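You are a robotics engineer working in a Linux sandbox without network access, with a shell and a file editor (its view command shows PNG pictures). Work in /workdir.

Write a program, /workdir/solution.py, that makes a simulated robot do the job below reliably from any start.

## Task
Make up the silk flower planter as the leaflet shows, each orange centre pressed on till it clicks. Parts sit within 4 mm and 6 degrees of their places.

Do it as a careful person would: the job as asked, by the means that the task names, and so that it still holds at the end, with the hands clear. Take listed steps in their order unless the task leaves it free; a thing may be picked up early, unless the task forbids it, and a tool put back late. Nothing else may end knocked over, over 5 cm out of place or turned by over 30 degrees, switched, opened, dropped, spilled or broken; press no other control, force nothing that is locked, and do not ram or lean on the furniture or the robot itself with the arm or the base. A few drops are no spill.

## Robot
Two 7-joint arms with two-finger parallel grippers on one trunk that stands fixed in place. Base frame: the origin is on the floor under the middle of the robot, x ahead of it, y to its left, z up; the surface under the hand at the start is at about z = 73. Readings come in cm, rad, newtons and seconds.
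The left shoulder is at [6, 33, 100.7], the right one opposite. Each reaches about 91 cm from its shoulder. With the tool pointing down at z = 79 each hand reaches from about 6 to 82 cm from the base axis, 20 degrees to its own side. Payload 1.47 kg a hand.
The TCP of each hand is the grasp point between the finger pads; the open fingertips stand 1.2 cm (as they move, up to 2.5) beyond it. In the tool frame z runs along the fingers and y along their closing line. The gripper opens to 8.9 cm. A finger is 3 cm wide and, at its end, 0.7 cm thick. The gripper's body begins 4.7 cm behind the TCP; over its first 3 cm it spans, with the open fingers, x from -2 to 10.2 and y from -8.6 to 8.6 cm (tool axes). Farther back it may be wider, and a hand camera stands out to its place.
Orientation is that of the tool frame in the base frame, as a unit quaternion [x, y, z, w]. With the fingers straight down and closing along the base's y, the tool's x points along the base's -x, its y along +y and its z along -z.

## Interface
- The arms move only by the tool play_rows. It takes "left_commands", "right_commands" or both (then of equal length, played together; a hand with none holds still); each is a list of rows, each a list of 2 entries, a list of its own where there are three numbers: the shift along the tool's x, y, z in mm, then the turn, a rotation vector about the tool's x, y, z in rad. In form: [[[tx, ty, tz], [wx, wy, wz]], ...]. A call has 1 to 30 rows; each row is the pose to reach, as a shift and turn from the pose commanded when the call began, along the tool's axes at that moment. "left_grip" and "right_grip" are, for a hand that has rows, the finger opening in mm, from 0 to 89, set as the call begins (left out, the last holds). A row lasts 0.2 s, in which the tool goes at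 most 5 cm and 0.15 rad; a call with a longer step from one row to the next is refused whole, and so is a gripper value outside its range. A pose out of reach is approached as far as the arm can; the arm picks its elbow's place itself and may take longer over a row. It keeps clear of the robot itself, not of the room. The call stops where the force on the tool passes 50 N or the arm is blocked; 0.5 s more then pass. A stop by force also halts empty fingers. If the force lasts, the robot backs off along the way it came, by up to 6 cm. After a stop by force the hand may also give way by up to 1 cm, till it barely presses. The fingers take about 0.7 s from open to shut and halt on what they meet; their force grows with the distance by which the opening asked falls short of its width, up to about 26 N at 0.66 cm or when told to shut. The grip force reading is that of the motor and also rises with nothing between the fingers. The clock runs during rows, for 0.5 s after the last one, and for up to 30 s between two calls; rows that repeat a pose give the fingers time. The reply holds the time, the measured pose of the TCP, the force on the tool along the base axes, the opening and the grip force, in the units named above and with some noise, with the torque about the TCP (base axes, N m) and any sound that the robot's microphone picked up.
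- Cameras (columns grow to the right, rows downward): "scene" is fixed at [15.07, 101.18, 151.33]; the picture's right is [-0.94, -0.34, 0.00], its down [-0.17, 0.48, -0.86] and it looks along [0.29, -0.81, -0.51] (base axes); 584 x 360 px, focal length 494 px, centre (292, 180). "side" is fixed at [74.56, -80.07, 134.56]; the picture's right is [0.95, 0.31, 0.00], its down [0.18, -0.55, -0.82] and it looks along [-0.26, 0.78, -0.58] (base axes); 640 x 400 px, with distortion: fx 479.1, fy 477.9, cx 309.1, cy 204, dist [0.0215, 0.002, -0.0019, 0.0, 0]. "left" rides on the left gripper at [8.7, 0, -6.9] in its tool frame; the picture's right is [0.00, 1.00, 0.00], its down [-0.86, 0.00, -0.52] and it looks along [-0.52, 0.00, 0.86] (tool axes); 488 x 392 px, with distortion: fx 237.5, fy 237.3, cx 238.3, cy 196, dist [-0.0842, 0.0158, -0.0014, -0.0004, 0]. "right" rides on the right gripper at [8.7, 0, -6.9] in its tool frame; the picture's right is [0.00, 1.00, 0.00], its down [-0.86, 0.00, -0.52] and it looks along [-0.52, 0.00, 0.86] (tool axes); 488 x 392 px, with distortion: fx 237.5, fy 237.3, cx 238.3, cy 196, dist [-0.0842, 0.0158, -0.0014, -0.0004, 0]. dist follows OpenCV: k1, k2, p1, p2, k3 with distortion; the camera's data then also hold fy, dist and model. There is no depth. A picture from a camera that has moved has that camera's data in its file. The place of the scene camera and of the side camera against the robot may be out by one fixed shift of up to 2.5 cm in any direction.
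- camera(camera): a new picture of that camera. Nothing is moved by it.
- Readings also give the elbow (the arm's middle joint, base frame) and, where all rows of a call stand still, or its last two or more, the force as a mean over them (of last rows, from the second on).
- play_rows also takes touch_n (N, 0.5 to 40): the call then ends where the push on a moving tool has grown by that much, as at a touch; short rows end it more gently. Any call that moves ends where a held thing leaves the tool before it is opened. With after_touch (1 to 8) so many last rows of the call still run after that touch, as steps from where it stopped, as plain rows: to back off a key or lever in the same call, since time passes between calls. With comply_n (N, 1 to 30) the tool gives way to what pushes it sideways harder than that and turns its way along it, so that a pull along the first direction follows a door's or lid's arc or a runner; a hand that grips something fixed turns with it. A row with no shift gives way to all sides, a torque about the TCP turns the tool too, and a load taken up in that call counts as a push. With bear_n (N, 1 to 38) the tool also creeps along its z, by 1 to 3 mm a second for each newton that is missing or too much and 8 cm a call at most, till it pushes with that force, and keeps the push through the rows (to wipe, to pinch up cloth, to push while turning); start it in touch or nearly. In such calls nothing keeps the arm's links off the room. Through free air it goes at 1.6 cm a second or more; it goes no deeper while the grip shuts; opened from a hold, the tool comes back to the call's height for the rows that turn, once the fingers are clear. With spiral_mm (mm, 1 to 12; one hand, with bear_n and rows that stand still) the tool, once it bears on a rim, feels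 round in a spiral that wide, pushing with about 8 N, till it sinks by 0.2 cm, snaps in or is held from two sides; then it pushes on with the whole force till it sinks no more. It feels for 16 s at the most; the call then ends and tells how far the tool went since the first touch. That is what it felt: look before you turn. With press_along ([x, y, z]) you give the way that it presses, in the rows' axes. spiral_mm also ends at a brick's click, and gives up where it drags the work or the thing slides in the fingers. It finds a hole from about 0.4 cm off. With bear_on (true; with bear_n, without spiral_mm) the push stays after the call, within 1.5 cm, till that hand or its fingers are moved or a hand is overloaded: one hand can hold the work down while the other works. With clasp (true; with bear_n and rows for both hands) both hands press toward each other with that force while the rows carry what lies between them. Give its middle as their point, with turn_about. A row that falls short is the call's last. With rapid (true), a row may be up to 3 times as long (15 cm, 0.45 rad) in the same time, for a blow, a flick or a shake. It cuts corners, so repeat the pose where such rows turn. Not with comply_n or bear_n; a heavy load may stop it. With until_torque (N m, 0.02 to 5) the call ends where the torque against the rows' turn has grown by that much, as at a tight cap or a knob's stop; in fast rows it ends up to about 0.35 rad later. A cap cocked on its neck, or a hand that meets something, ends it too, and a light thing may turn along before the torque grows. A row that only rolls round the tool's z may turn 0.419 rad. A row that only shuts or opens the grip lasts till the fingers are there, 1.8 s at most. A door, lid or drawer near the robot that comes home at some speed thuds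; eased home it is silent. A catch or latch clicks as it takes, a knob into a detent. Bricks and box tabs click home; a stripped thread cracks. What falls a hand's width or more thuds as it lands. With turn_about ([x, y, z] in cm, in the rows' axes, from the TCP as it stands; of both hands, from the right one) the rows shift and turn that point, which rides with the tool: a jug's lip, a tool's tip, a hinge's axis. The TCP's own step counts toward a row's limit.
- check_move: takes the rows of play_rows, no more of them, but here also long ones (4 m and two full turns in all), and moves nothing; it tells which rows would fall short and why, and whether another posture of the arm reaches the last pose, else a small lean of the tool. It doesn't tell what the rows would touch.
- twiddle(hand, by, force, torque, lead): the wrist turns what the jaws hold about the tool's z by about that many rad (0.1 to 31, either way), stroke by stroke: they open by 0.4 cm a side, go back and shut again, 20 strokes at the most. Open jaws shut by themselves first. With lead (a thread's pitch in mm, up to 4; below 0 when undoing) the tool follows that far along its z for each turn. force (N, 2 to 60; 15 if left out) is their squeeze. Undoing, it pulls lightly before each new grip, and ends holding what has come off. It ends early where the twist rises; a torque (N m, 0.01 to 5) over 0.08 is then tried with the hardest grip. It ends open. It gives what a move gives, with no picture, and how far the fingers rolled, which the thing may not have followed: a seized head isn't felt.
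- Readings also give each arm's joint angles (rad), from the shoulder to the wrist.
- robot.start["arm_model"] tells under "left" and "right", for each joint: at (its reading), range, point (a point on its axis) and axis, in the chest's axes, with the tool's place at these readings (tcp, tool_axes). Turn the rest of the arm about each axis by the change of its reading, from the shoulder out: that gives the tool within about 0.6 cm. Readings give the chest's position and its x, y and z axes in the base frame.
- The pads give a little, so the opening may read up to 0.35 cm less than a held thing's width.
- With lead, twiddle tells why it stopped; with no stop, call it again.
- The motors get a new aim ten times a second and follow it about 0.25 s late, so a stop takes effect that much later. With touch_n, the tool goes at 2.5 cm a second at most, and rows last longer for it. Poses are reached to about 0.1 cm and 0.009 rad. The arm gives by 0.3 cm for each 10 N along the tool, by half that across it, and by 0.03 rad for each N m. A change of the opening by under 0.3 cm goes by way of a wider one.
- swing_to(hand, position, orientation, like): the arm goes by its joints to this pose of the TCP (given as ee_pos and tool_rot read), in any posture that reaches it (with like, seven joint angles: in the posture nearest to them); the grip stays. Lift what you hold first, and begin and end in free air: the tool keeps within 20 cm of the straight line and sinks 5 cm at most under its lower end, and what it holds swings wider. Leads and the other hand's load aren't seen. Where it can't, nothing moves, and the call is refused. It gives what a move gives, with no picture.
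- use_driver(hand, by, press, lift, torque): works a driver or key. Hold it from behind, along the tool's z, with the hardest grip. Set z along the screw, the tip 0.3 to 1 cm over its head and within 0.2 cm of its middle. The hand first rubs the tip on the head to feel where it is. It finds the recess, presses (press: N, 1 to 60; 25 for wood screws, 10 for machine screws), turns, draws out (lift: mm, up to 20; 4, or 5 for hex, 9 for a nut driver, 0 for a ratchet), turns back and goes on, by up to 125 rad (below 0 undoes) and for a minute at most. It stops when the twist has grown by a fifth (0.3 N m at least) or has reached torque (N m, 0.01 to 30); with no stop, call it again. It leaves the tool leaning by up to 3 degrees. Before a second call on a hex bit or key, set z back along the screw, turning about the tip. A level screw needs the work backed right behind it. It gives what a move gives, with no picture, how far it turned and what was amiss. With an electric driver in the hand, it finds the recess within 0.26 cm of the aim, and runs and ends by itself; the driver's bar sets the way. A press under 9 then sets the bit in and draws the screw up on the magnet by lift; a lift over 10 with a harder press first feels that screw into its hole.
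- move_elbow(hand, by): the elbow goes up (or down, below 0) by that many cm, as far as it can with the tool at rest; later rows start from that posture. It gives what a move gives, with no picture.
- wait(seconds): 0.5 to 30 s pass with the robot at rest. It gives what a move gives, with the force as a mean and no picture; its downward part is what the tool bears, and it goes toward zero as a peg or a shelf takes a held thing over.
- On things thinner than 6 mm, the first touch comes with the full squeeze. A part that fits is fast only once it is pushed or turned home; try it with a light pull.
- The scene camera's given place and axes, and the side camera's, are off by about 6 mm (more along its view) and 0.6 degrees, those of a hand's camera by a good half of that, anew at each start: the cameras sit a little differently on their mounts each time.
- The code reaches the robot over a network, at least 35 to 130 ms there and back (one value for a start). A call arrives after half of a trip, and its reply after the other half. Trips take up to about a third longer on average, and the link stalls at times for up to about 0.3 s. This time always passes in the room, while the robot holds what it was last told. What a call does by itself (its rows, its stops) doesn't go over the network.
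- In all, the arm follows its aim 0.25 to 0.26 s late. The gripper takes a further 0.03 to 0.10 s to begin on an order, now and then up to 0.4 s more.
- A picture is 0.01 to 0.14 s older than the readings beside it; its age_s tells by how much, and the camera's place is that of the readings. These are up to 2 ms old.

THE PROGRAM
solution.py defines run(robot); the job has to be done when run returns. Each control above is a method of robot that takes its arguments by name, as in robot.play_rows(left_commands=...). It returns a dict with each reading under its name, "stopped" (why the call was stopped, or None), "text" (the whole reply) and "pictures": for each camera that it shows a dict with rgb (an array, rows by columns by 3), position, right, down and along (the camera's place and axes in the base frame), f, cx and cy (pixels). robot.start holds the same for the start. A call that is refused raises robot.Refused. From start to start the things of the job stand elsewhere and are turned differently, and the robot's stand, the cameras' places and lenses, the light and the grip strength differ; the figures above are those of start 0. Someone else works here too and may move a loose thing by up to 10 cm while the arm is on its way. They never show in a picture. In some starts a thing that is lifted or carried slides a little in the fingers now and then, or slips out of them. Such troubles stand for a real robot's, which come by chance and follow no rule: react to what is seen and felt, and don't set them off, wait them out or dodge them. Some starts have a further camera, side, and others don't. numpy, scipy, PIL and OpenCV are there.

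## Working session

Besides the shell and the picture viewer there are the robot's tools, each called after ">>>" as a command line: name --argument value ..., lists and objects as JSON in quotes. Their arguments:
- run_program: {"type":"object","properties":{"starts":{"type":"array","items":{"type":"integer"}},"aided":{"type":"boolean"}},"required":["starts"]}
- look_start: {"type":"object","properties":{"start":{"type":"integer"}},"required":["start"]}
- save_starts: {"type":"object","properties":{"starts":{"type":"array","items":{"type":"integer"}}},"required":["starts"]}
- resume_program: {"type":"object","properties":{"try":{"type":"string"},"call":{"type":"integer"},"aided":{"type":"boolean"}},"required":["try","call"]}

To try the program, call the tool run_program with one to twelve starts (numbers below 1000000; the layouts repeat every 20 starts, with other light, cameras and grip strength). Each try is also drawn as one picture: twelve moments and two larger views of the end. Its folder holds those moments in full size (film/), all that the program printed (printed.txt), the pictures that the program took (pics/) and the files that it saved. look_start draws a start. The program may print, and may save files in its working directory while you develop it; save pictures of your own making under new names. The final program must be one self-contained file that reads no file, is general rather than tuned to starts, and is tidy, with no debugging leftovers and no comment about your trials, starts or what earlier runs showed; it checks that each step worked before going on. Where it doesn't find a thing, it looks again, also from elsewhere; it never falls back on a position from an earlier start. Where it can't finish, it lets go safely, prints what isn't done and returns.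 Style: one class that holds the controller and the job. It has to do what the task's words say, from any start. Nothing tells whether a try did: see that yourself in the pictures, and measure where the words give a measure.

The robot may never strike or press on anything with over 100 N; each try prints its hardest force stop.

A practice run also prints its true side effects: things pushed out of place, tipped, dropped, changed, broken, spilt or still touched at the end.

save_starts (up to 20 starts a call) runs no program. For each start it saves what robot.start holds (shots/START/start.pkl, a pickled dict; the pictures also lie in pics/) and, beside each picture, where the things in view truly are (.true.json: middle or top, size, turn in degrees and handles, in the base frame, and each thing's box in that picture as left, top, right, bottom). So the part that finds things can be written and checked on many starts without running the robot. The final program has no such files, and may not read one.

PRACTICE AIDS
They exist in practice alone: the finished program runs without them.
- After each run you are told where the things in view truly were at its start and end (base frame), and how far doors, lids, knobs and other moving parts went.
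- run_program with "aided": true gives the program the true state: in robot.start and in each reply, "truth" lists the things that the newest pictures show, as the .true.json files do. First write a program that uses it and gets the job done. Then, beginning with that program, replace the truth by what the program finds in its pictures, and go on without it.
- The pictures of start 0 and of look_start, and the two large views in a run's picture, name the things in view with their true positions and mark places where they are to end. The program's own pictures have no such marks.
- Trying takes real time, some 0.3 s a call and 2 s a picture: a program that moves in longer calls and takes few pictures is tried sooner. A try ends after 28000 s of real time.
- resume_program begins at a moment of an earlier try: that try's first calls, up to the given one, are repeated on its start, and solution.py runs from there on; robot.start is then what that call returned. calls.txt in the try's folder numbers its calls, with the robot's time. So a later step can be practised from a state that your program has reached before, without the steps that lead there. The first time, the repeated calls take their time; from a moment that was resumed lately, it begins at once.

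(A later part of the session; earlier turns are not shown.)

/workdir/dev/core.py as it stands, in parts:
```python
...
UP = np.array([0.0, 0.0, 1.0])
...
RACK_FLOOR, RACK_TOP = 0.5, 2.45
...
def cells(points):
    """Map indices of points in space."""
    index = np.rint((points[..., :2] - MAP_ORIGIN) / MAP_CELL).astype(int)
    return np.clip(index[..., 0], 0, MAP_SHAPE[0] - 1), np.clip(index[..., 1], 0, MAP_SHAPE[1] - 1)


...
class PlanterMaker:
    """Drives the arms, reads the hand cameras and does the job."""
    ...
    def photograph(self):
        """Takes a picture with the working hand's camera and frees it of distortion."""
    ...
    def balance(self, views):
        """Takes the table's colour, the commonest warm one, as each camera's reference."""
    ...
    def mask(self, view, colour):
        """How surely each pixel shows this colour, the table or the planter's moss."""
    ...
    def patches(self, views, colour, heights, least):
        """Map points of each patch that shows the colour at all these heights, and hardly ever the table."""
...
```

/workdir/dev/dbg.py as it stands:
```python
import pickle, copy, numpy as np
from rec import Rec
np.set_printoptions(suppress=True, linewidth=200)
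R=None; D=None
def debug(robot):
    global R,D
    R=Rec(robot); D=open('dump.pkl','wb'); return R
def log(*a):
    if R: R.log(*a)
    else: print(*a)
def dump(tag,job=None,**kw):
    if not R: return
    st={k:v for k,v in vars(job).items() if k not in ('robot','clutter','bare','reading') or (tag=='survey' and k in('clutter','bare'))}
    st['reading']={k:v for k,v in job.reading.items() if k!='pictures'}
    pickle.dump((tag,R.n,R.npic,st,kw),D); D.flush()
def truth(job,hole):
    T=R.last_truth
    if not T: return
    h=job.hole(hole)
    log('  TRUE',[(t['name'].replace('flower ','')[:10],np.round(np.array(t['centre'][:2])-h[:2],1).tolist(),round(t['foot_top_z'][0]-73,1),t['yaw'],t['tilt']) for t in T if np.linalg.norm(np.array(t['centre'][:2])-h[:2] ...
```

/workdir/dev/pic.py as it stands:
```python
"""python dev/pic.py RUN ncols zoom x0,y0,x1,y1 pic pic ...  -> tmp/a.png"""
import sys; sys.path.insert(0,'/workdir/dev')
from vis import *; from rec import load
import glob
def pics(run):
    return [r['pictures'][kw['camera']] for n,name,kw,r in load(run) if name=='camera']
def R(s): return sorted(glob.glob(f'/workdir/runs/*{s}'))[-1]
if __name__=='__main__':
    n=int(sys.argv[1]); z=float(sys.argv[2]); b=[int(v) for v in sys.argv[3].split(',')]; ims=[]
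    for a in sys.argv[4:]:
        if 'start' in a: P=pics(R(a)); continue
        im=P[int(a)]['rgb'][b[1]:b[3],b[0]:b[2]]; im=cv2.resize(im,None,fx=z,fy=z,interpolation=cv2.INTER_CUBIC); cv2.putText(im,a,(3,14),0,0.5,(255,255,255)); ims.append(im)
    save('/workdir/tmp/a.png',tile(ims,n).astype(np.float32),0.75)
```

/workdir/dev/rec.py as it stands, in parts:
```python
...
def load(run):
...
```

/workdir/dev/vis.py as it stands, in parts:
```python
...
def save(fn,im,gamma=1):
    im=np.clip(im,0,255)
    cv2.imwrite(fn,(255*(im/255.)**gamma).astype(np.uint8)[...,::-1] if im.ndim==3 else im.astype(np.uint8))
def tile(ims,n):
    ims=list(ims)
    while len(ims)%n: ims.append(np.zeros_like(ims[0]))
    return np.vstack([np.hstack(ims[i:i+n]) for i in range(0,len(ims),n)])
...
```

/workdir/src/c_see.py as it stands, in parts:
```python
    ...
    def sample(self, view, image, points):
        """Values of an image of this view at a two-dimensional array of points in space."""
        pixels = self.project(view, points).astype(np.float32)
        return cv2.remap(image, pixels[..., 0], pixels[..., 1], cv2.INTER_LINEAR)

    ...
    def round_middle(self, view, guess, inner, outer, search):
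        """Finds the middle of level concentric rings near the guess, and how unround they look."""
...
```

View /workdir/tmp/a.png

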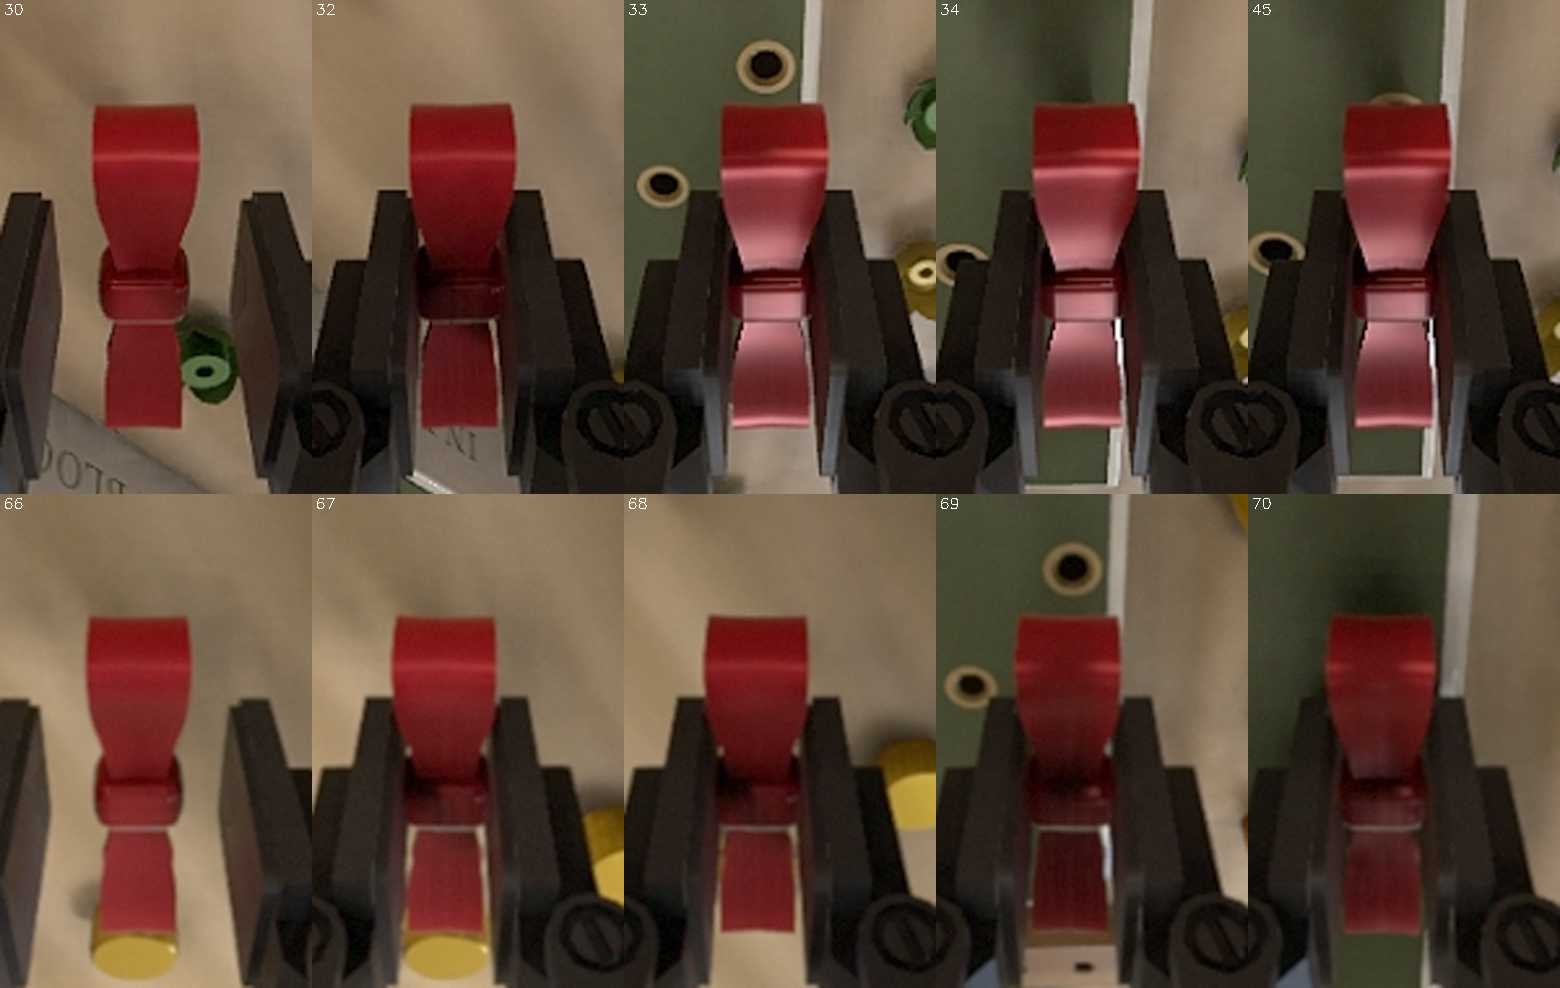

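```bash
cd /workdir; cat > tmp/t12.py <<'E'
import sys; sys.path.insert(0,'/workdir/dev')
from pic import *
np.set_printoptions(suppress=True,precision=2,linewidth=200)
run=R(sys.argv[1]); L=load(run)
st=pickle.load(open(run+'/start.pkl','rb')) if glob.glob(run+'/start.pkl') else None
for hand in ('left',):
    cmd=None; prev=None;k=0
    for n,name,kw,r in L:
        if name=='play_rows' and hand+'_commands' in kw:
            p=np.array(r[hand+'_ee_pos']); Q=Rot.from_quat(r[hand+'_tool_rot'])
            if cmd is None or r['stopped']: cmd=(p,Q); cm2=(p,Q); prev=(p,Q); print(n,'reset'); continue
            t,w=kw[hand+'_commands'][-1]; t=np.array(t)/10
            cmd=(cmd[0]+cmd[1].apply(t),cmd[1]*Rot.from_rotvec(w))
            cm2=(cm2[0]+prev[1].apply(t),cmd[1])
            print(n,len(kw[hand+'_commands']),'d',round(np.linalg.norm(t),1),round(np.degrees(np.linalg.norm(w))),'errA',p-cmd[0],'errB',p-cm2[0],'rot',np.degrees((Q*cmd[1].inv()).as_rotvec()))
            prev=(p,Q);k+=1
            if k>int(sys.argv[2]): break
E
python tmp/t12.py 013_start157 62
```

```text
2 reset
4 9 d 28.0 20 errA [ 0.07  0.09 -0.16] errB [ 0.07  0.09 -0.16] rot [ 0.11 -0.09  0.08]
6 7 d 16.1 0 errA [ 0.03 -0.05 -0.24] errB [ 0.01 -0.06 -0.22] rot [0.11 0.02 0.08]
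8 14 d 31.3 90 errA [-0.11 -0.07 -0.03] errB [-0.09 -0.07 -0.08] rot [ 0.03 -0.22 -0.04]
10 15 d 9.9 92 errA [-0.01 -0.07 -0.08] errB [ 0.01 -0.08 -0.09] rot [ 0.36 -0.02 -0.11]
12 11 d 35.6 8 errA [-0.   -0.11 -0.07] errB [-0.01 -0.05 -0.2 ] rot [ 0.03  0.14 -0.17]
14 8 d 21.2 15 errA [-0.02 -0.05 -0.07] errB [ 0.03 -0.   -0.19] rot [ 0.03 -0.1   0.03]
16 17 d 27.3 108 errA [ 0.05  0.02 -0.  ] errB [ 0.11  0.07 -0.13] rot [ 0.03 -0.22 -0.12]
18 13 d 41.0 0 errA [ 0.01 -0.05 -0.06] errB [ 0.13  0.   -0.17] rot [ 0.19 -0.06 -0.04]
20 16 d 4.7 102 errA [-0.07 -0.03 -0.07] errB [ 0.04  0.01 -0.16] rot [ 0.14 -0.08  0.15]
22 13 d 4.9 81 errA [0.09 0.02 0.03] errB [ 0.22  0.06 -0.08] rot [ 0.21  0.18 -0.05]
24 12 d 10.2 74 errA [ 0.02 -0.1  -0.02] errB [ 0.15 -0.07 -0.13] rot [0.15 0.26 0.1 ]
26 6 d 11.2 26 errA [-0.01  0.09 -0.04] errB [ 0.15  0.09 -0.11] rot [ 0.11  0.02 -0.04]
28 17 d 59.9 55 errA [ 0.08 -0.23 -0.02] errB [ 0.2  -0.22 -0.21] rot [-0.14  0.02 -0.01]
54 19 d 58.8 46 errA [ 0.07 -0.01 -0.12] errB [ 0.2   0.07 -0.41] rot [ 0.1  -0.08 -0.  ]
56 12 d 4.0 4 errA [-0.08 -0.12  0.02] errB [ 0.05 -0.05 -0.28] rot [ 0.2   0.22 -0.06]
57 1 d 0.0 0 errA [-0.09 -0.13 -0.  ] errB [ 0.04 -0.06 -0.3 ] rot [ 0.09  0.33 -0.19]
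58 7 d 2.0 0 errA [-0.07 -0.01 -0.02] errB [ 0.07  0.05 -0.32] rot [ 0.1   0.21 -0.19]
60 1 d 0.0 0 errA [-0.08 -0.02 -0.02] errB [ 0.06  0.04 -0.32] rot [ 0.08  0.33 -0.07]
62 6 d 3.0 0 errA [ 0.02 -0.08 -0.03] errB [ 0.15 -0.01 -0.33] rot [ 0.08  0.33 -0.07]
64 22 d 38.0 20 errA [ 0.   -0.03 -0.09] errB [ 0.16 -0.   -0.54] rot [ 0.09 -0.14  0.11]
65 reset
66 3 d 0.0 0 errA [0.   0.   0.01] errB [0.   0.   0.01] rot [0. 0. 0.]
67 4 d 2.0 0 errA [-0.04  0.04 -0.08] errB [-0.04  0.04 -0.08] rot [0. 0. 0.]
68 11 d 11.5 51 errA [ 0.12 -0.    0.02] errB [ 0.12 -0.    0.02] rot [-0.16  0.34 -0.27]
70 4 d 4.1 0 errA [ 0.11 -0.04  0.06] errB [ 0.14 -0.03  0.06] rot [-0.02  0.27 -0.18]
71 1 d 0.0 0 errA [ 0.11 -0.04  0.07] errB [ 0.14 -0.03  0.07] rot [-0.02  0.27 -0.18]
72 1 d 0.1 0 errA [ 0.16 -0.06  0.01] errB [ 0.18 -0.05  0.01] rot [-0.02  0.27 -0.18]
73 9 d 2.5 0 errA [ 0.08 -0.05 -0.  ] errB [ 0.12 -0.04 -0.01] rot [-0.02  0.27 -0.18]
75 1 d 0.0 0 errA [ 0.05 -0.06 -0.02] errB [ 0.09 -0.05 -0.03] rot [-0.16  0.34 -0.18]
77 6 d 3.0 0 errA [ 0.04 -0.03 -0.04] errB [ 0.06 -0.03 -0.05] rot [-0.16  0.34 -0.18]
79 10 d 18.4 42 errA [ 0.17  0.04 -0.15] errB [ 0.12  0.07 -0.04] rot [-0.14  0.17 -0.08]
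81 9 d 3.0 0 errA [ 0.07  0.03 -0.08] errB [0.03 0.07 0.03] rot [-0.14  0.17 -0.24]
82 30 d 3.6 0 errA [ 0.1  -0.02 -0.02] errB [0.07 0.02 0.09] rot [-0.14  0.17 -0.24]
83 reset
85 3 d 0.0 0 errA [0.01 0.   0.  ] errB [0.01 0.   0.  ] rot [0. 0. 0.]
86 5 d 2.5 0 errA [-0.03  0.04 -0.06] errB [-0.03  0.04 -0.06] rot [0. 0. 0.]
88 10 d 24.9 16 errA [ 0.06  0.04 -0.02] errB [ 0.06  0.04 -0.02] rot [ 0.06 -0.07 -0.07]
90 10 d 3.2 46 errA [ 0.03 -0.01  0.11] errB [ 0.02 -0.01  0.11] rot [ 0.12  0.24 -0.06]
91 1 d 0.0 0 errA [ 0.04 -0.01  0.03] errB [ 0.03 -0.01  0.03] rot [ 0.12  0.24 -0.06]
92 19 d 6.3 0 errA [ 0.05 -0.05  0.05] errB [ 0.08 -0.06  0.05] rot [ 0.25  0.15 -0.06]
94 1 d 0.0 0 errA [ 0.04 -0.05  0.04] errB [ 0.07 -0.06  0.04] rot [ 0.25  0.15 -0.06]
96 6 d 3.0 0 errA [ 0.04 -0.02  0.04] errB [ 0.06 -0.03  0.04] rot [ 0.25  0.15 -0.06]
98 8 d 11.9 0 errA [ 0.13 -0.02  0.02] errB [ 0.15 -0.01  0.07] rot [ 0.25  0.15 -0.06]
100 9 d 3.0 0 errA [ 0.05 -0.07 -0.01] errB [ 0.07 -0.06  0.04] rot [ 0.12  0.24 -0.06]
101 30 d 3.6 0 errA [-0.04 -0.03 -0.03] errB [ 0.   -0.03  0.02] rot [ 0.25  0.15 -0.06]
102 reset
104 3 d 0.0 0 errA [-0.07 -0.06  0.  ] errB [-0.07 -0.06  0.  ] rot [0. 0. 0.]
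105 9 d 6.3 0 errA [-0.08  0.01 -0.04] errB [-0.08  0.01 -0.04] rot [-0.13  0.09  0.01]
107 9 d 12.9 39 errA [0.02 0.08 0.04] errB [0.02 0.07 0.05] rot [-0.17 -0.02 -0.11]
109 8 d 4.6 35 errA [-0.    0.02  0.01] errB [-0.01  0.02  0.02] rot [-0.02  0.05  0.13]
110 1 d 0.0 0 errA [-0.    0.02  0.01] errB [-0.01  0.02  0.02] rot [-0.02  0.05  0.13]
111 19 d 6.3 0 errA [-0.01  0.    0.03] errB [-0.01  0.01  0.04] rot [-0.02  0.05  0.13]
113 1 d 0.0 0 errA [ 0.04 -0.08  0.02] errB [ 0.04 -0.07  0.03] rot [-0.02  0.05  0.13]
115 6 d 3.0 0 errA [ 0.04 -0.02 -0.02] errB [ 0.03 -0.02 -0.01] rot [-0.   -0.07  0.15]
117 11 d 20.1 0 errA [ 0.02 -0.09  0.05] errB [-0.02 -0.1   0.05] rot [-0.11 -0.08  0.01]
119 9 d 3.0 0 errA [ 0.03  0.07 -0.  ] errB [-0.02  0.07  0.  ] rot [-0.11 -0.09  0.14]
120 30 d 3.6 0 errA [ 0.03 -0.02  0.08] errB [-0.02 -0.01  0.08] rot [-0.1  -0.2   0.14]
121 reset
123 3 d 0.0 0 errA [0. 0. 0.] errB [0. 0. 0.] rot [ 0.  0. -0.]
124 9 d 6.3 0 errA [ 0.   -0.07 -0.08] errB [ 0.   -0.07 -0.08] rot [ 0.  0. -0.]
126 10 d 18.4 46 errA [-0.01 -0.09 -0.07] errB [-0.01 -0.09 -0.07] rot [-0.2   0.05  0.08]
128 9 d 3.3 45 errA [-0.02 -0.03  0.04] errB [-0.02 -0.02  0.05] rot [-0.04  0.26  0.19]
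129 1 d 0.0 0 errA [-0.02 -0.03  0.06] errB [-0.02 -0.02  0.07] rot [-0.04  0.26  0.19]
130 19 d 6.3 0 errA [-0.02  0.01 -0.03] errB [ 0.01  0.02 -0.03] rot [-0.04  0.26  0.19]
132 1 d 0.0 0 errA [-0.02  0.01 -0.02] errB [ 0.01  0.02 -0.02] rot [-0.04  0.26  0.19]
134 6 d 3.0 0 errA [ 0.    0.01 -0.01] errB [ 0.02  0.02 -0.01] rot [-0.04  0.26  0.19]
136 16 d 28.2 0 errA [ 0.14 -0.1  -0.16] errB [ 0.04 -0.09 -0.17] rot [-0.23 -0.01  0.07]
```

```bash
cd /workdir; export OMP_NUM_THREADS=1 OPENBLAS_NUM_THREADS=1; cat > dev/off.py <<'E'
import sys; sys.path.insert(0,'/workdir/dev')
from pic import *
from core import *
import core,time
np.set_printoptions(suppress=True,precision=2,linewidth=200)
class Run:
    def __init__(s,name):
        s.dir=R(name); s.L=load(s.dir); s.cams=[(kw['camera'],r) for n,nm,kw,r in s.L if nm=='camera']
        s.D=[]
        try:
            with open(s.dir+'/dump.pkl','rb') as f:
                while True: s.D.append(pickle.load(f))
        except (EOFError,FileNotFoundError): pass
    def job(s,i=None):
        j=PlanterMaker(Record(start=s.cams[0][1]))
        if i is not None:
            vars(j).update(s.D[0][3]); vars(j).update(s.D[i][3])
        return j
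    def view(s,j,k):
        h,r=s.cams[k]; keep=j.hand,j.reading; j.hand=h; j.reading=r; j.robot=Record(camera=lambda camera:r); v=j.photograph(); j.hand,j.reading=keep; v.rgb=np.exp(v.log)-6; return v
E
cat > tmp/t13.py <<'E'
import sys; sys.path.insert(0,'/workdir/dev')
from off import *
r=Run('013_start0'); j=r.job(); V=[r.view(j,k) for k in range(5)]; j.balance(V); print(j.wood)
for n in (2,3,5):
  for p in sorted(j.patches(V[:n],'moss',[4.7],1.5),key=len)[-2:]: print(n,len(p),cv2.minAreaRect(p.astype(np.float32)))
save('tmp/a.png',tile([v.rgb for v in V[1:4]]+[np.dstack([j.mask(v,'moss')*255,j.mask(v,'table')*120,0*v.open]) for v in V[1:4]],3))
E
python tmp/t13.py
```

```text
Traceback (most recent call last):
  File "/workdir/tmp/t13.py", line 3, in <module>
    r=Run('013_start0'); j=r.job(); V=[r.view(j,k) for k in range(5)]; j.balance(V); print(j.wood)
                           ~~~~~^^
  File "/workdir/dev/off.py", line 15, in job
    j=PlanterMaker(Record(start=s.cams[0][1]))
  File "/workdir/dev/core.py", line 175, in __init__
    self.aim[hand] = at, axes = self.tool(hand)
                                ~~~~~~~~~^^^^^^
  File "/workdir/dev/core.py", line 182, in tool
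    return (np.array(self.reading[hand + "_ee_pos"]) - self.offsets[hand],
                     ~~~~~~~~~~~~^^^^^^^^^^^^^^^^^^
KeyError: 'left_ee_pos'
```

View /workdir/tmp/a.png

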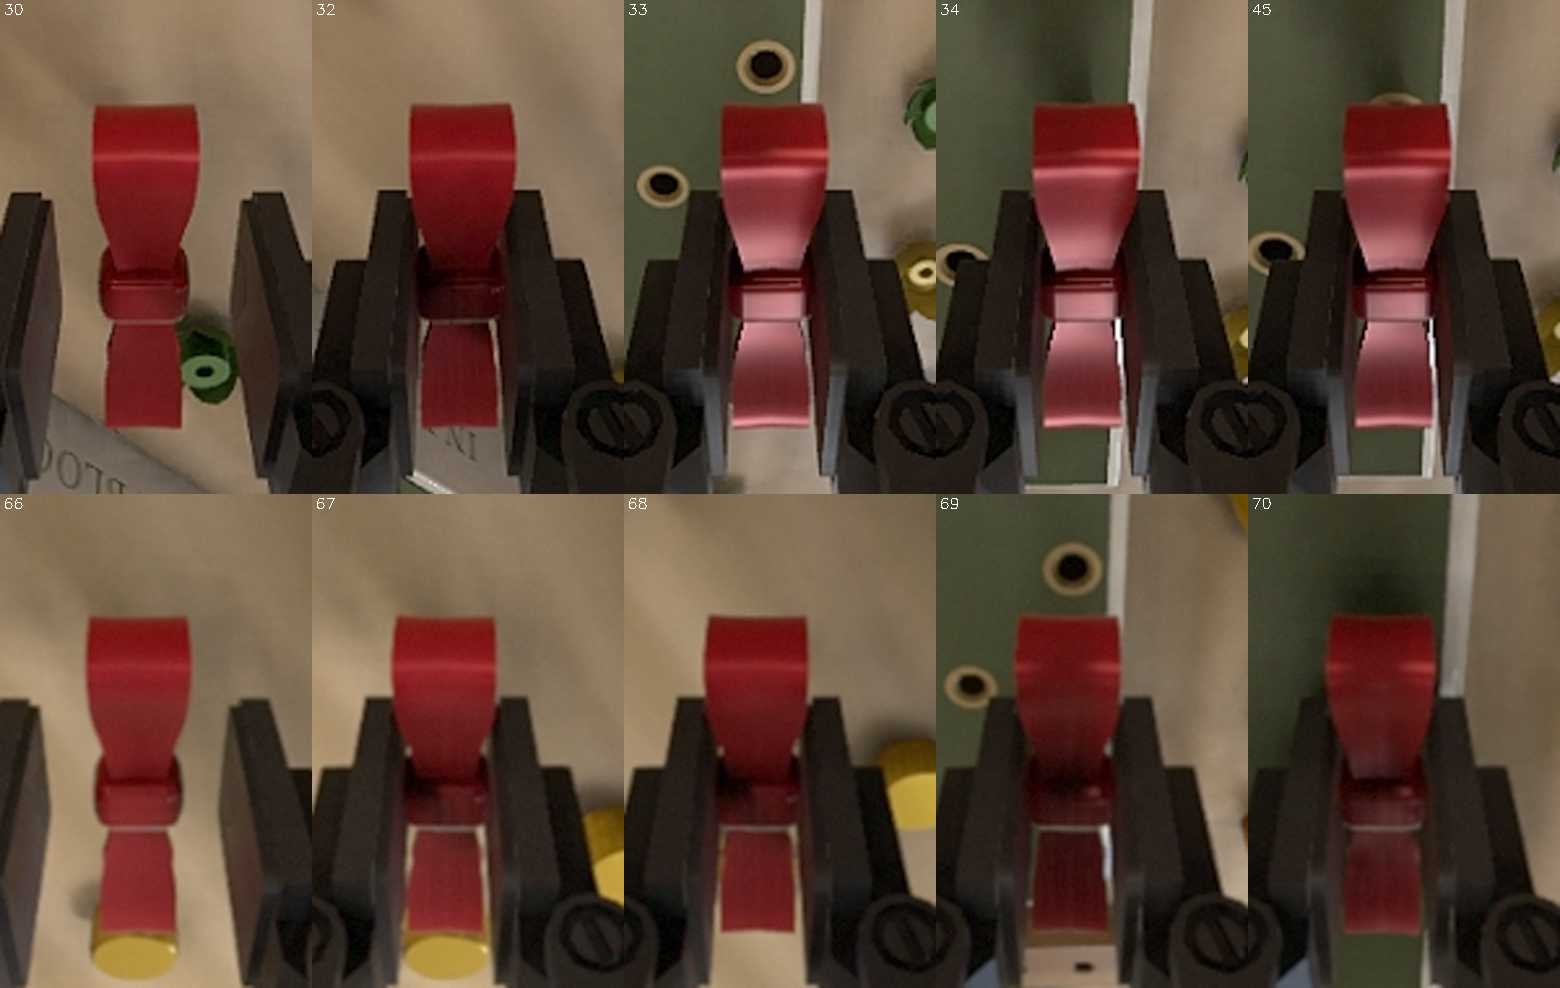

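```bash
cd /workdir; export OMP_NUM_THREADS=1 OPENBLAS_NUM_THREADS=1; python - <<'E'
s=open('dev/off.py').read()
s=s.replace("s.cams=[(kw['camera'],r) for n,nm,kw,r in s.L if nm=='camera']","""s.cams=[]; last=next(r for n,nm,kw,r in s.L if 'left_ee_pos' in r)
        for n,nm,kw,r in s.L:
            if 'left_ee_pos' in r: last=r
            if nm=='camera': s.cams.append((kw['camera'],{**last,**r}))""")
open('dev/off.py','w').write(s)
E
python tmp/t13.py
```

```text
{'left': array([5.02, 4.79, 4.47], dtype=float32)}
2 14 ((81.2750015258789, 59.82500457763672), (2.3478713035583496, 0.3354101777076721), 26.56505012512207)
2 57 ((78.30000305175781, 1.975001573562622), (1.7888542413711548, 2.3478713035583496), 63.43495178222656)
3 299 ((63.0, -19.375), (5.75, 5.5), 90.0)
3 977 ((63.5, -4.75), (10.0, 6.5), 90.0)
5 299 ((63.0, -19.375), (5.75, 5.5), 90.0)
5 1131 ((63.375, -4.5), (10.5, 7.25), 90.0)
```

View /workdir/tmp/a.png

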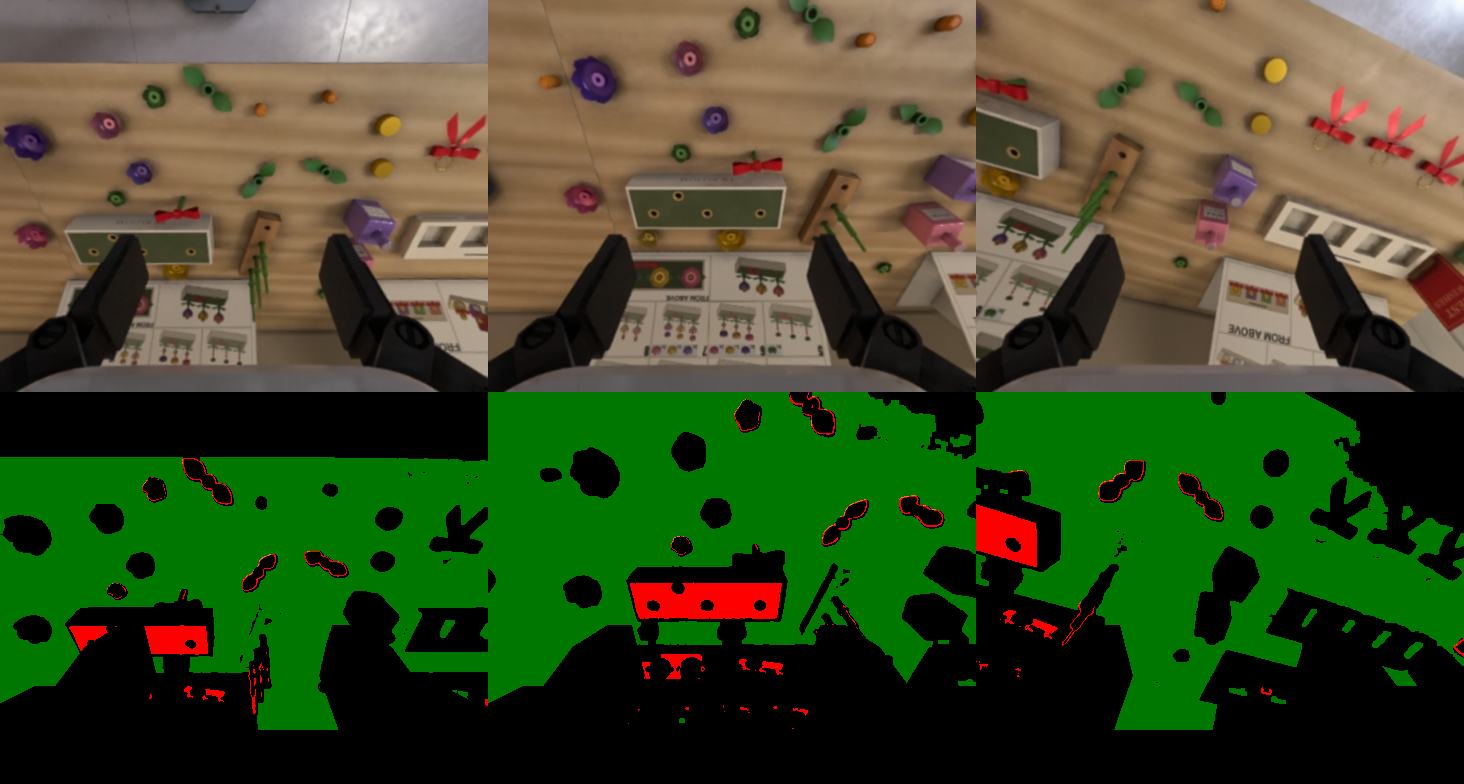

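```bash
cd /workdir; export OMP_NUM_THREADS=1 OPENBLAS_NUM_THREADS=1; cat > tmp/t14.py <<'E'
import sys; sys.path.insert(0,'/workdir/dev')
from off import *
ims=[]
for name in ('013_start42','013_start157','013_start112'):
    r=Run(name); j=r.job(0); V=[r.view(j,k) for k in range(r.D[0][2])]
    tall=j.clutter>=27; y=j.planter.at[1]
    lab,n=ndimage.label(j.clutter>3); 
    iy=cells(j.planter.at)[1]; 
    fronts=[(np.argmax(j.clutter[cells(j.planter.at)[0]:,k]>0)+cells(j.planter.at)[0])*0.25+8 for k in range(iy-40,iy+41,10)]
    print(name,fronts); x0=np.median(fronts)
    best=[]
    s,t=np.meshgrid(np.arange(2,26,0.25),np.arange(-12,12,0.25))
    for dx in (-0.5,0,0.5,1):
      for lean in range(10,45,2):
        P=np.stack([x0+dx+s*np.sin(np.radians(lean)),y+t,73+s*np.cos(np.radians(lean))],-1)
        S=[];W=[]
        for v in V:
            if v.origin[0]<x0-5:
                g=j.sample(v,v.log[...,1].copy(),P); w=j.sample(v,v.open,P); g=g-cv2.GaussianBlur(g,(0,0),4); S.append(g); W.append(w)
        S=np.array(S);W=np.array(W); m=(S*W).sum(0); best.append((round(float(((m**2-(S*S*W).sum(0))).sum()),1),dx,lean))
    print(sorted(best)[-3:])
    # rack top view
    feet=np.array([p.at for p in j.parts if p.kind=='stem']); row=np.linalg.svd(feet-feet.mean(0))[2][0]; c=np.r_[feet.mean(0)[:2],73+RACK_TOP]
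    a,b=np.meshgrid(np.arange(-12,12,0.05),np.arange(-4,4,0.05)); P=c+a[...,None]*row+b[...,None]*np.cross(UP,row)
    S=np.array([np.where(j.sample(v,v.open,P)[...,None]>0.99,j.sample(v,v.rgb,P),np.nan) for v in V]); im=np.nan_to_num(np.nanmedian(S,0)); 
    for x in range(-12,12): im[:5+5*(x%5==0),int((x+12)/0.05)]=255
    for x in range(-4,4): im[int((x+4)/0.05),:5]=255
    ims.append(im)
    for sgn in (1,-1):
        res=[j.round_middle(v,c+sgn*7.6*row,0.2,1.0,0.3) for v in V if np.linalg.norm(v.origin-c)<45]
        print(sgn,np.sort([u for m,u in res])[:5].round(2))
save('tmp/a.png',tile(ims,3))
E
python tmp/t14.py 2>&1 | grep -v Warn
```

```text
013_start42 [np.float64(63.75), np.float64(63.75), np.float64(63.75), np.float64(63.75), np.float64(63.75), np.float64(63.75), np.float64(63.5), np.float64(63.75), np.float64(63.75)]
[(27798.2, -0.5, 24), (27947.5, -0.5, 28), (28541.2, -0.5, 26)]
1 [0.   0.01 0.01 0.01 0.01]
-1 [0.4  0.42 0.44 0.51 0.61]
013_start157 [np.float64(72.5), np.float64(72.75), np.float64(72.75), np.float64(72.5), np.float64(72.75), np.float64(72.5), np.float64(72.75), np.float64(72.5), np.float64(72.5)]
[(32089.7, -0.5, 32), (34654.9, -0.5, 28), (35353.8, -0.5, 30)]
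1 [0.29 0.31 0.31 0.31 0.35]
-1 [0.01 0.01 0.01 0.02 0.02]
013_start112 [np.float64(74.5), np.float64(74.5), np.float64(74.75), np.float64(74.75), np.float64(74.75), np.float64(74.75), np.float64(74.75), np.float64(74.5), np.float64(74.5)]
[(29280.3, -0.5, 22), (30390.3, -0.5, 26), (30792.3, -0.5, 24)]
1 [0.01 0.01 0.01 0.01 0.02]
-1 [0.4  0.48 0.52 0.58 0.7 ]
```

View /workdir/tmp/a.png

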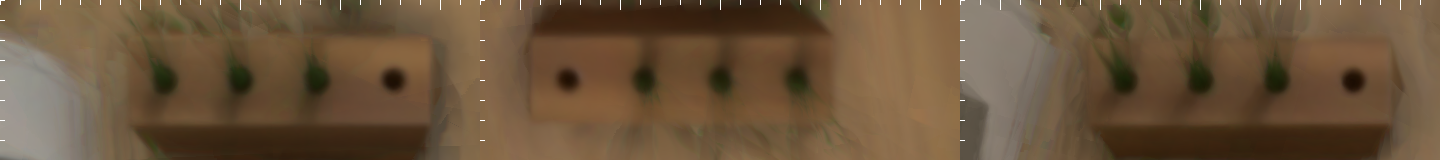

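```bash
cd /workdir; export OMP_NUM_THREADS=1 OPENBLAS_NUM_THREADS=1; cat > tmp/t14.py <<'E'
import sys; sys.path.insert(0,'/workdir/dev')
from off import *
ims=[]
for name in ('013_start42','013_start157','013_start112'):
    r=Run(name); j=r.job(0); V=[r.view(j,k) for k in range(r.D[0][2])]
    y=j.planter.at[1]; iy=cells(j.planter.at)[1]; 
    x0=np.median([(np.argmax(j.clutter[cells(j.planter.at)[0]:,k]>0)+cells(j.planter.at)[0])*0.25+8 for k in range(iy-40,iy+41,10)])
    s,t=np.meshgrid(np.arange(2,24,0.15),np.arange(-12,12,0.15))
    def plane(dx,lean,s,t): return np.stack([x0+dx+s*np.sin(np.radians(lean)),y+t,73+s*np.cos(np.radians(lean))],-1)
    def sc(dx,lean):
        P=plane(dx,lean,s,t); S=[]
        for v in V:
            if v.origin[0]<x0:
                g=j.sample(v,v.log[...,1].copy(),P); w=cv2.erode(j.sample(v,v.open,P),np.ones((15,15))); g=(g-cv2.GaussianBlur(g,(0,0),4))*w; S.append(g)
        S=np.array(S); return float((S.sum(0)**2-(S*S).sum(0)).sum())
    best=sorted((round(sc(dx,l)),dx,l) for dx in (-1.5,-1,-0.5,0,0.5,1,1.5) for l in range(12,36,2))[-3:]; print(name,x0,best)
    _,dx,l=best[-1]; t2,s2=np.meshgrid(np.arange(30,-30,-0.13),np.arange(36,-3,-0.13)); P=plane(dx,l,s2,t2)
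    S=np.array([np.where(j.sample(v,v.open,P)[...,None]>0.99,j.sample(v,v.rgb,P),np.nan) for v in V if v.origin[0]<x0]); im=np.nan_to_num(np.nanmedian(S,0))
    for q in range(0,36,5): im[int((36-q)/0.13),:12]=255
    ims.append(im)
save('tmp/a.png',tile(ims,3))
E
python tmp/t14.py 2>&1 | grep -v -i -E 'Warn|nan'
```

```text
013_start42 63.75 [(51643, -1.5, 34), (52443, -1, 32), (58824, -1, 30)]
013_start157 72.5 [(33070, -0.5, 28), (33657, -0.5, 30), (34497, -1, 32)]
013_start112 74.75 [(41736, -1.5, 34), (42370, -1.5, 30), (45742, -1.5, 32)]
```

View /workdir/tmp/a.png

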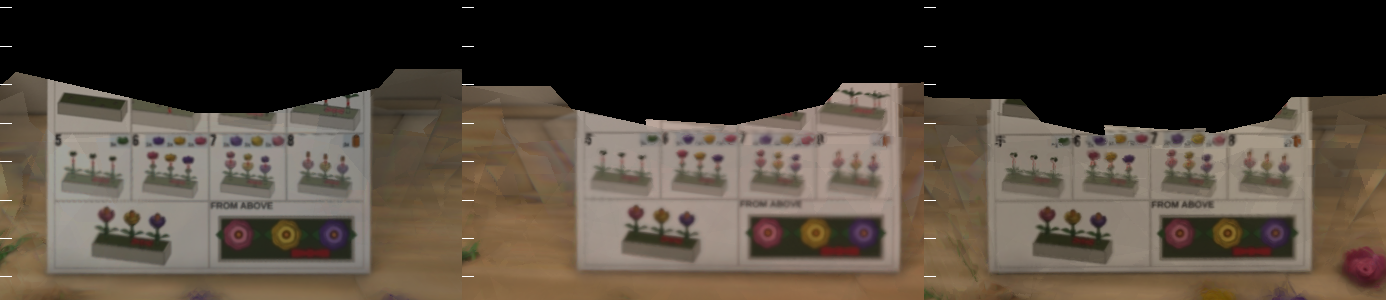

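```bash
cd /workdir; export OMP_NUM_THREADS=1 OPENBLAS_NUM_THREADS=1; cat > tmp/t15.py <<'E'
import sys; sys.path.insert(0,'/workdir/dev')
from pic import *
for name in sys.argv[1:]:
    L=load(R(name))
    for h in ('left','right'):
        E=np.array([r[h+'_elbow']+[n]+r[h+'_ee_pos'] for n,nm,kw,r in L if h+'_elbow' in r]); print(name,h,'elbow z pct',np.percentile(E[:,2],[0,5,50,100]).round(),E[E[:,2].argmin()])
T=[r['truth'] for n,nm,kw,r in L if r.get('truth')][3]
for t in T[:8]: print(t)
E
python tmp/t15.py 013_start42 013_start157 013_start112 | cut -c1-260
```

```text
013_start42 left elbow z pct [111. 111. 117. 131.] [ 33.8   30.36 110.71 100.    58.87  -5.    76.51]
013_start42 right elbow z pct [118. 124. 127. 131.] [-15.33 -45.27 117.58  35.    27.92 -22.06 102.55]
013_start157 left elbow z pct [119. 120. 130. 131.] [ 26.75  21.34 118.68 140.    56.16  -7.74  84.68]
013_start157 right elbow z pct [121. 121. 129. 130.] [ -7.69 -49.86 120.93   1.    34.04 -53.97 104.02]
013_start112 left elbow z pct [122. 122. 123. 130.] [ 23.52  22.4  122.04 105.    54.77  -2.52  84.24]
013_start112 right elbow z pct [114. 117. 129. 130.] [ 31.21 -24.12 113.95  57.    68.14  -4.81  75.64]
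{'name': 'flower planter', 'centre': [56.7, 2.1, 75.4], 'size': [25.0, 8.4, 4.8], 'yaw': -83.0, 'tilt': 0, 'foot_top_z': [73.0, 77.8]}
{'name': 'flower stem', 'centre': [61.1, 23.0, 80.0], 'size': [1.5, 1.5, 13.0], 'yaw': -106.0, 'tilt': 0, 'foot_top_z': [73.5, 86.5]}
{'name': 'leaf pair', 'centre': [53.7, 33.2, 73.7], 'size': [8.4, 2.4, 1.4], 'yaw': -117.0, 'tilt': 0, 'foot_top_z': [73.0, 74.4]}
{'name': 'flower calyx', 'centre': [35.5, 24.4, 73.5], 'size': [3.3, 3.3, 1.1], 'yaw': 6.0, 'tilt': 0, 'foot_top_z': [73.0, 74.1]}
{'name': 'large pink petal cup', 'centre': [73.9, -25.2, 74.0], 'size': [5.8, 5.8, 2.1], 'yaw': -117.0, 'tilt': 0, 'foot_top_z': [73.0, 75.1]}
{'name': 'small pink petal cup', 'centre': [46.7, -22.2, 74.0], 'size': [4.1, 4.1, 2.1], 'yaw': 1.0, 'tilt': 0, 'foot_top_z': [73.0, 75.1]}
{'name': 'flower stem', 'centre': [64.8, 22.0, 80.0], 'size': [1.5, 1.5, 13.0], 'yaw': -106.0, 'tilt': 0, 'foot_top_z': [73.5, 86.5]}
{'name': 'leaf pair', 'centre': [69.9, 33.6, 73.7], 'size': [8.4, 2.4, 1.4], 'yaw': -102.0, 'tilt': 0, 'foot_top_z': [73.0, 74.4]}
```

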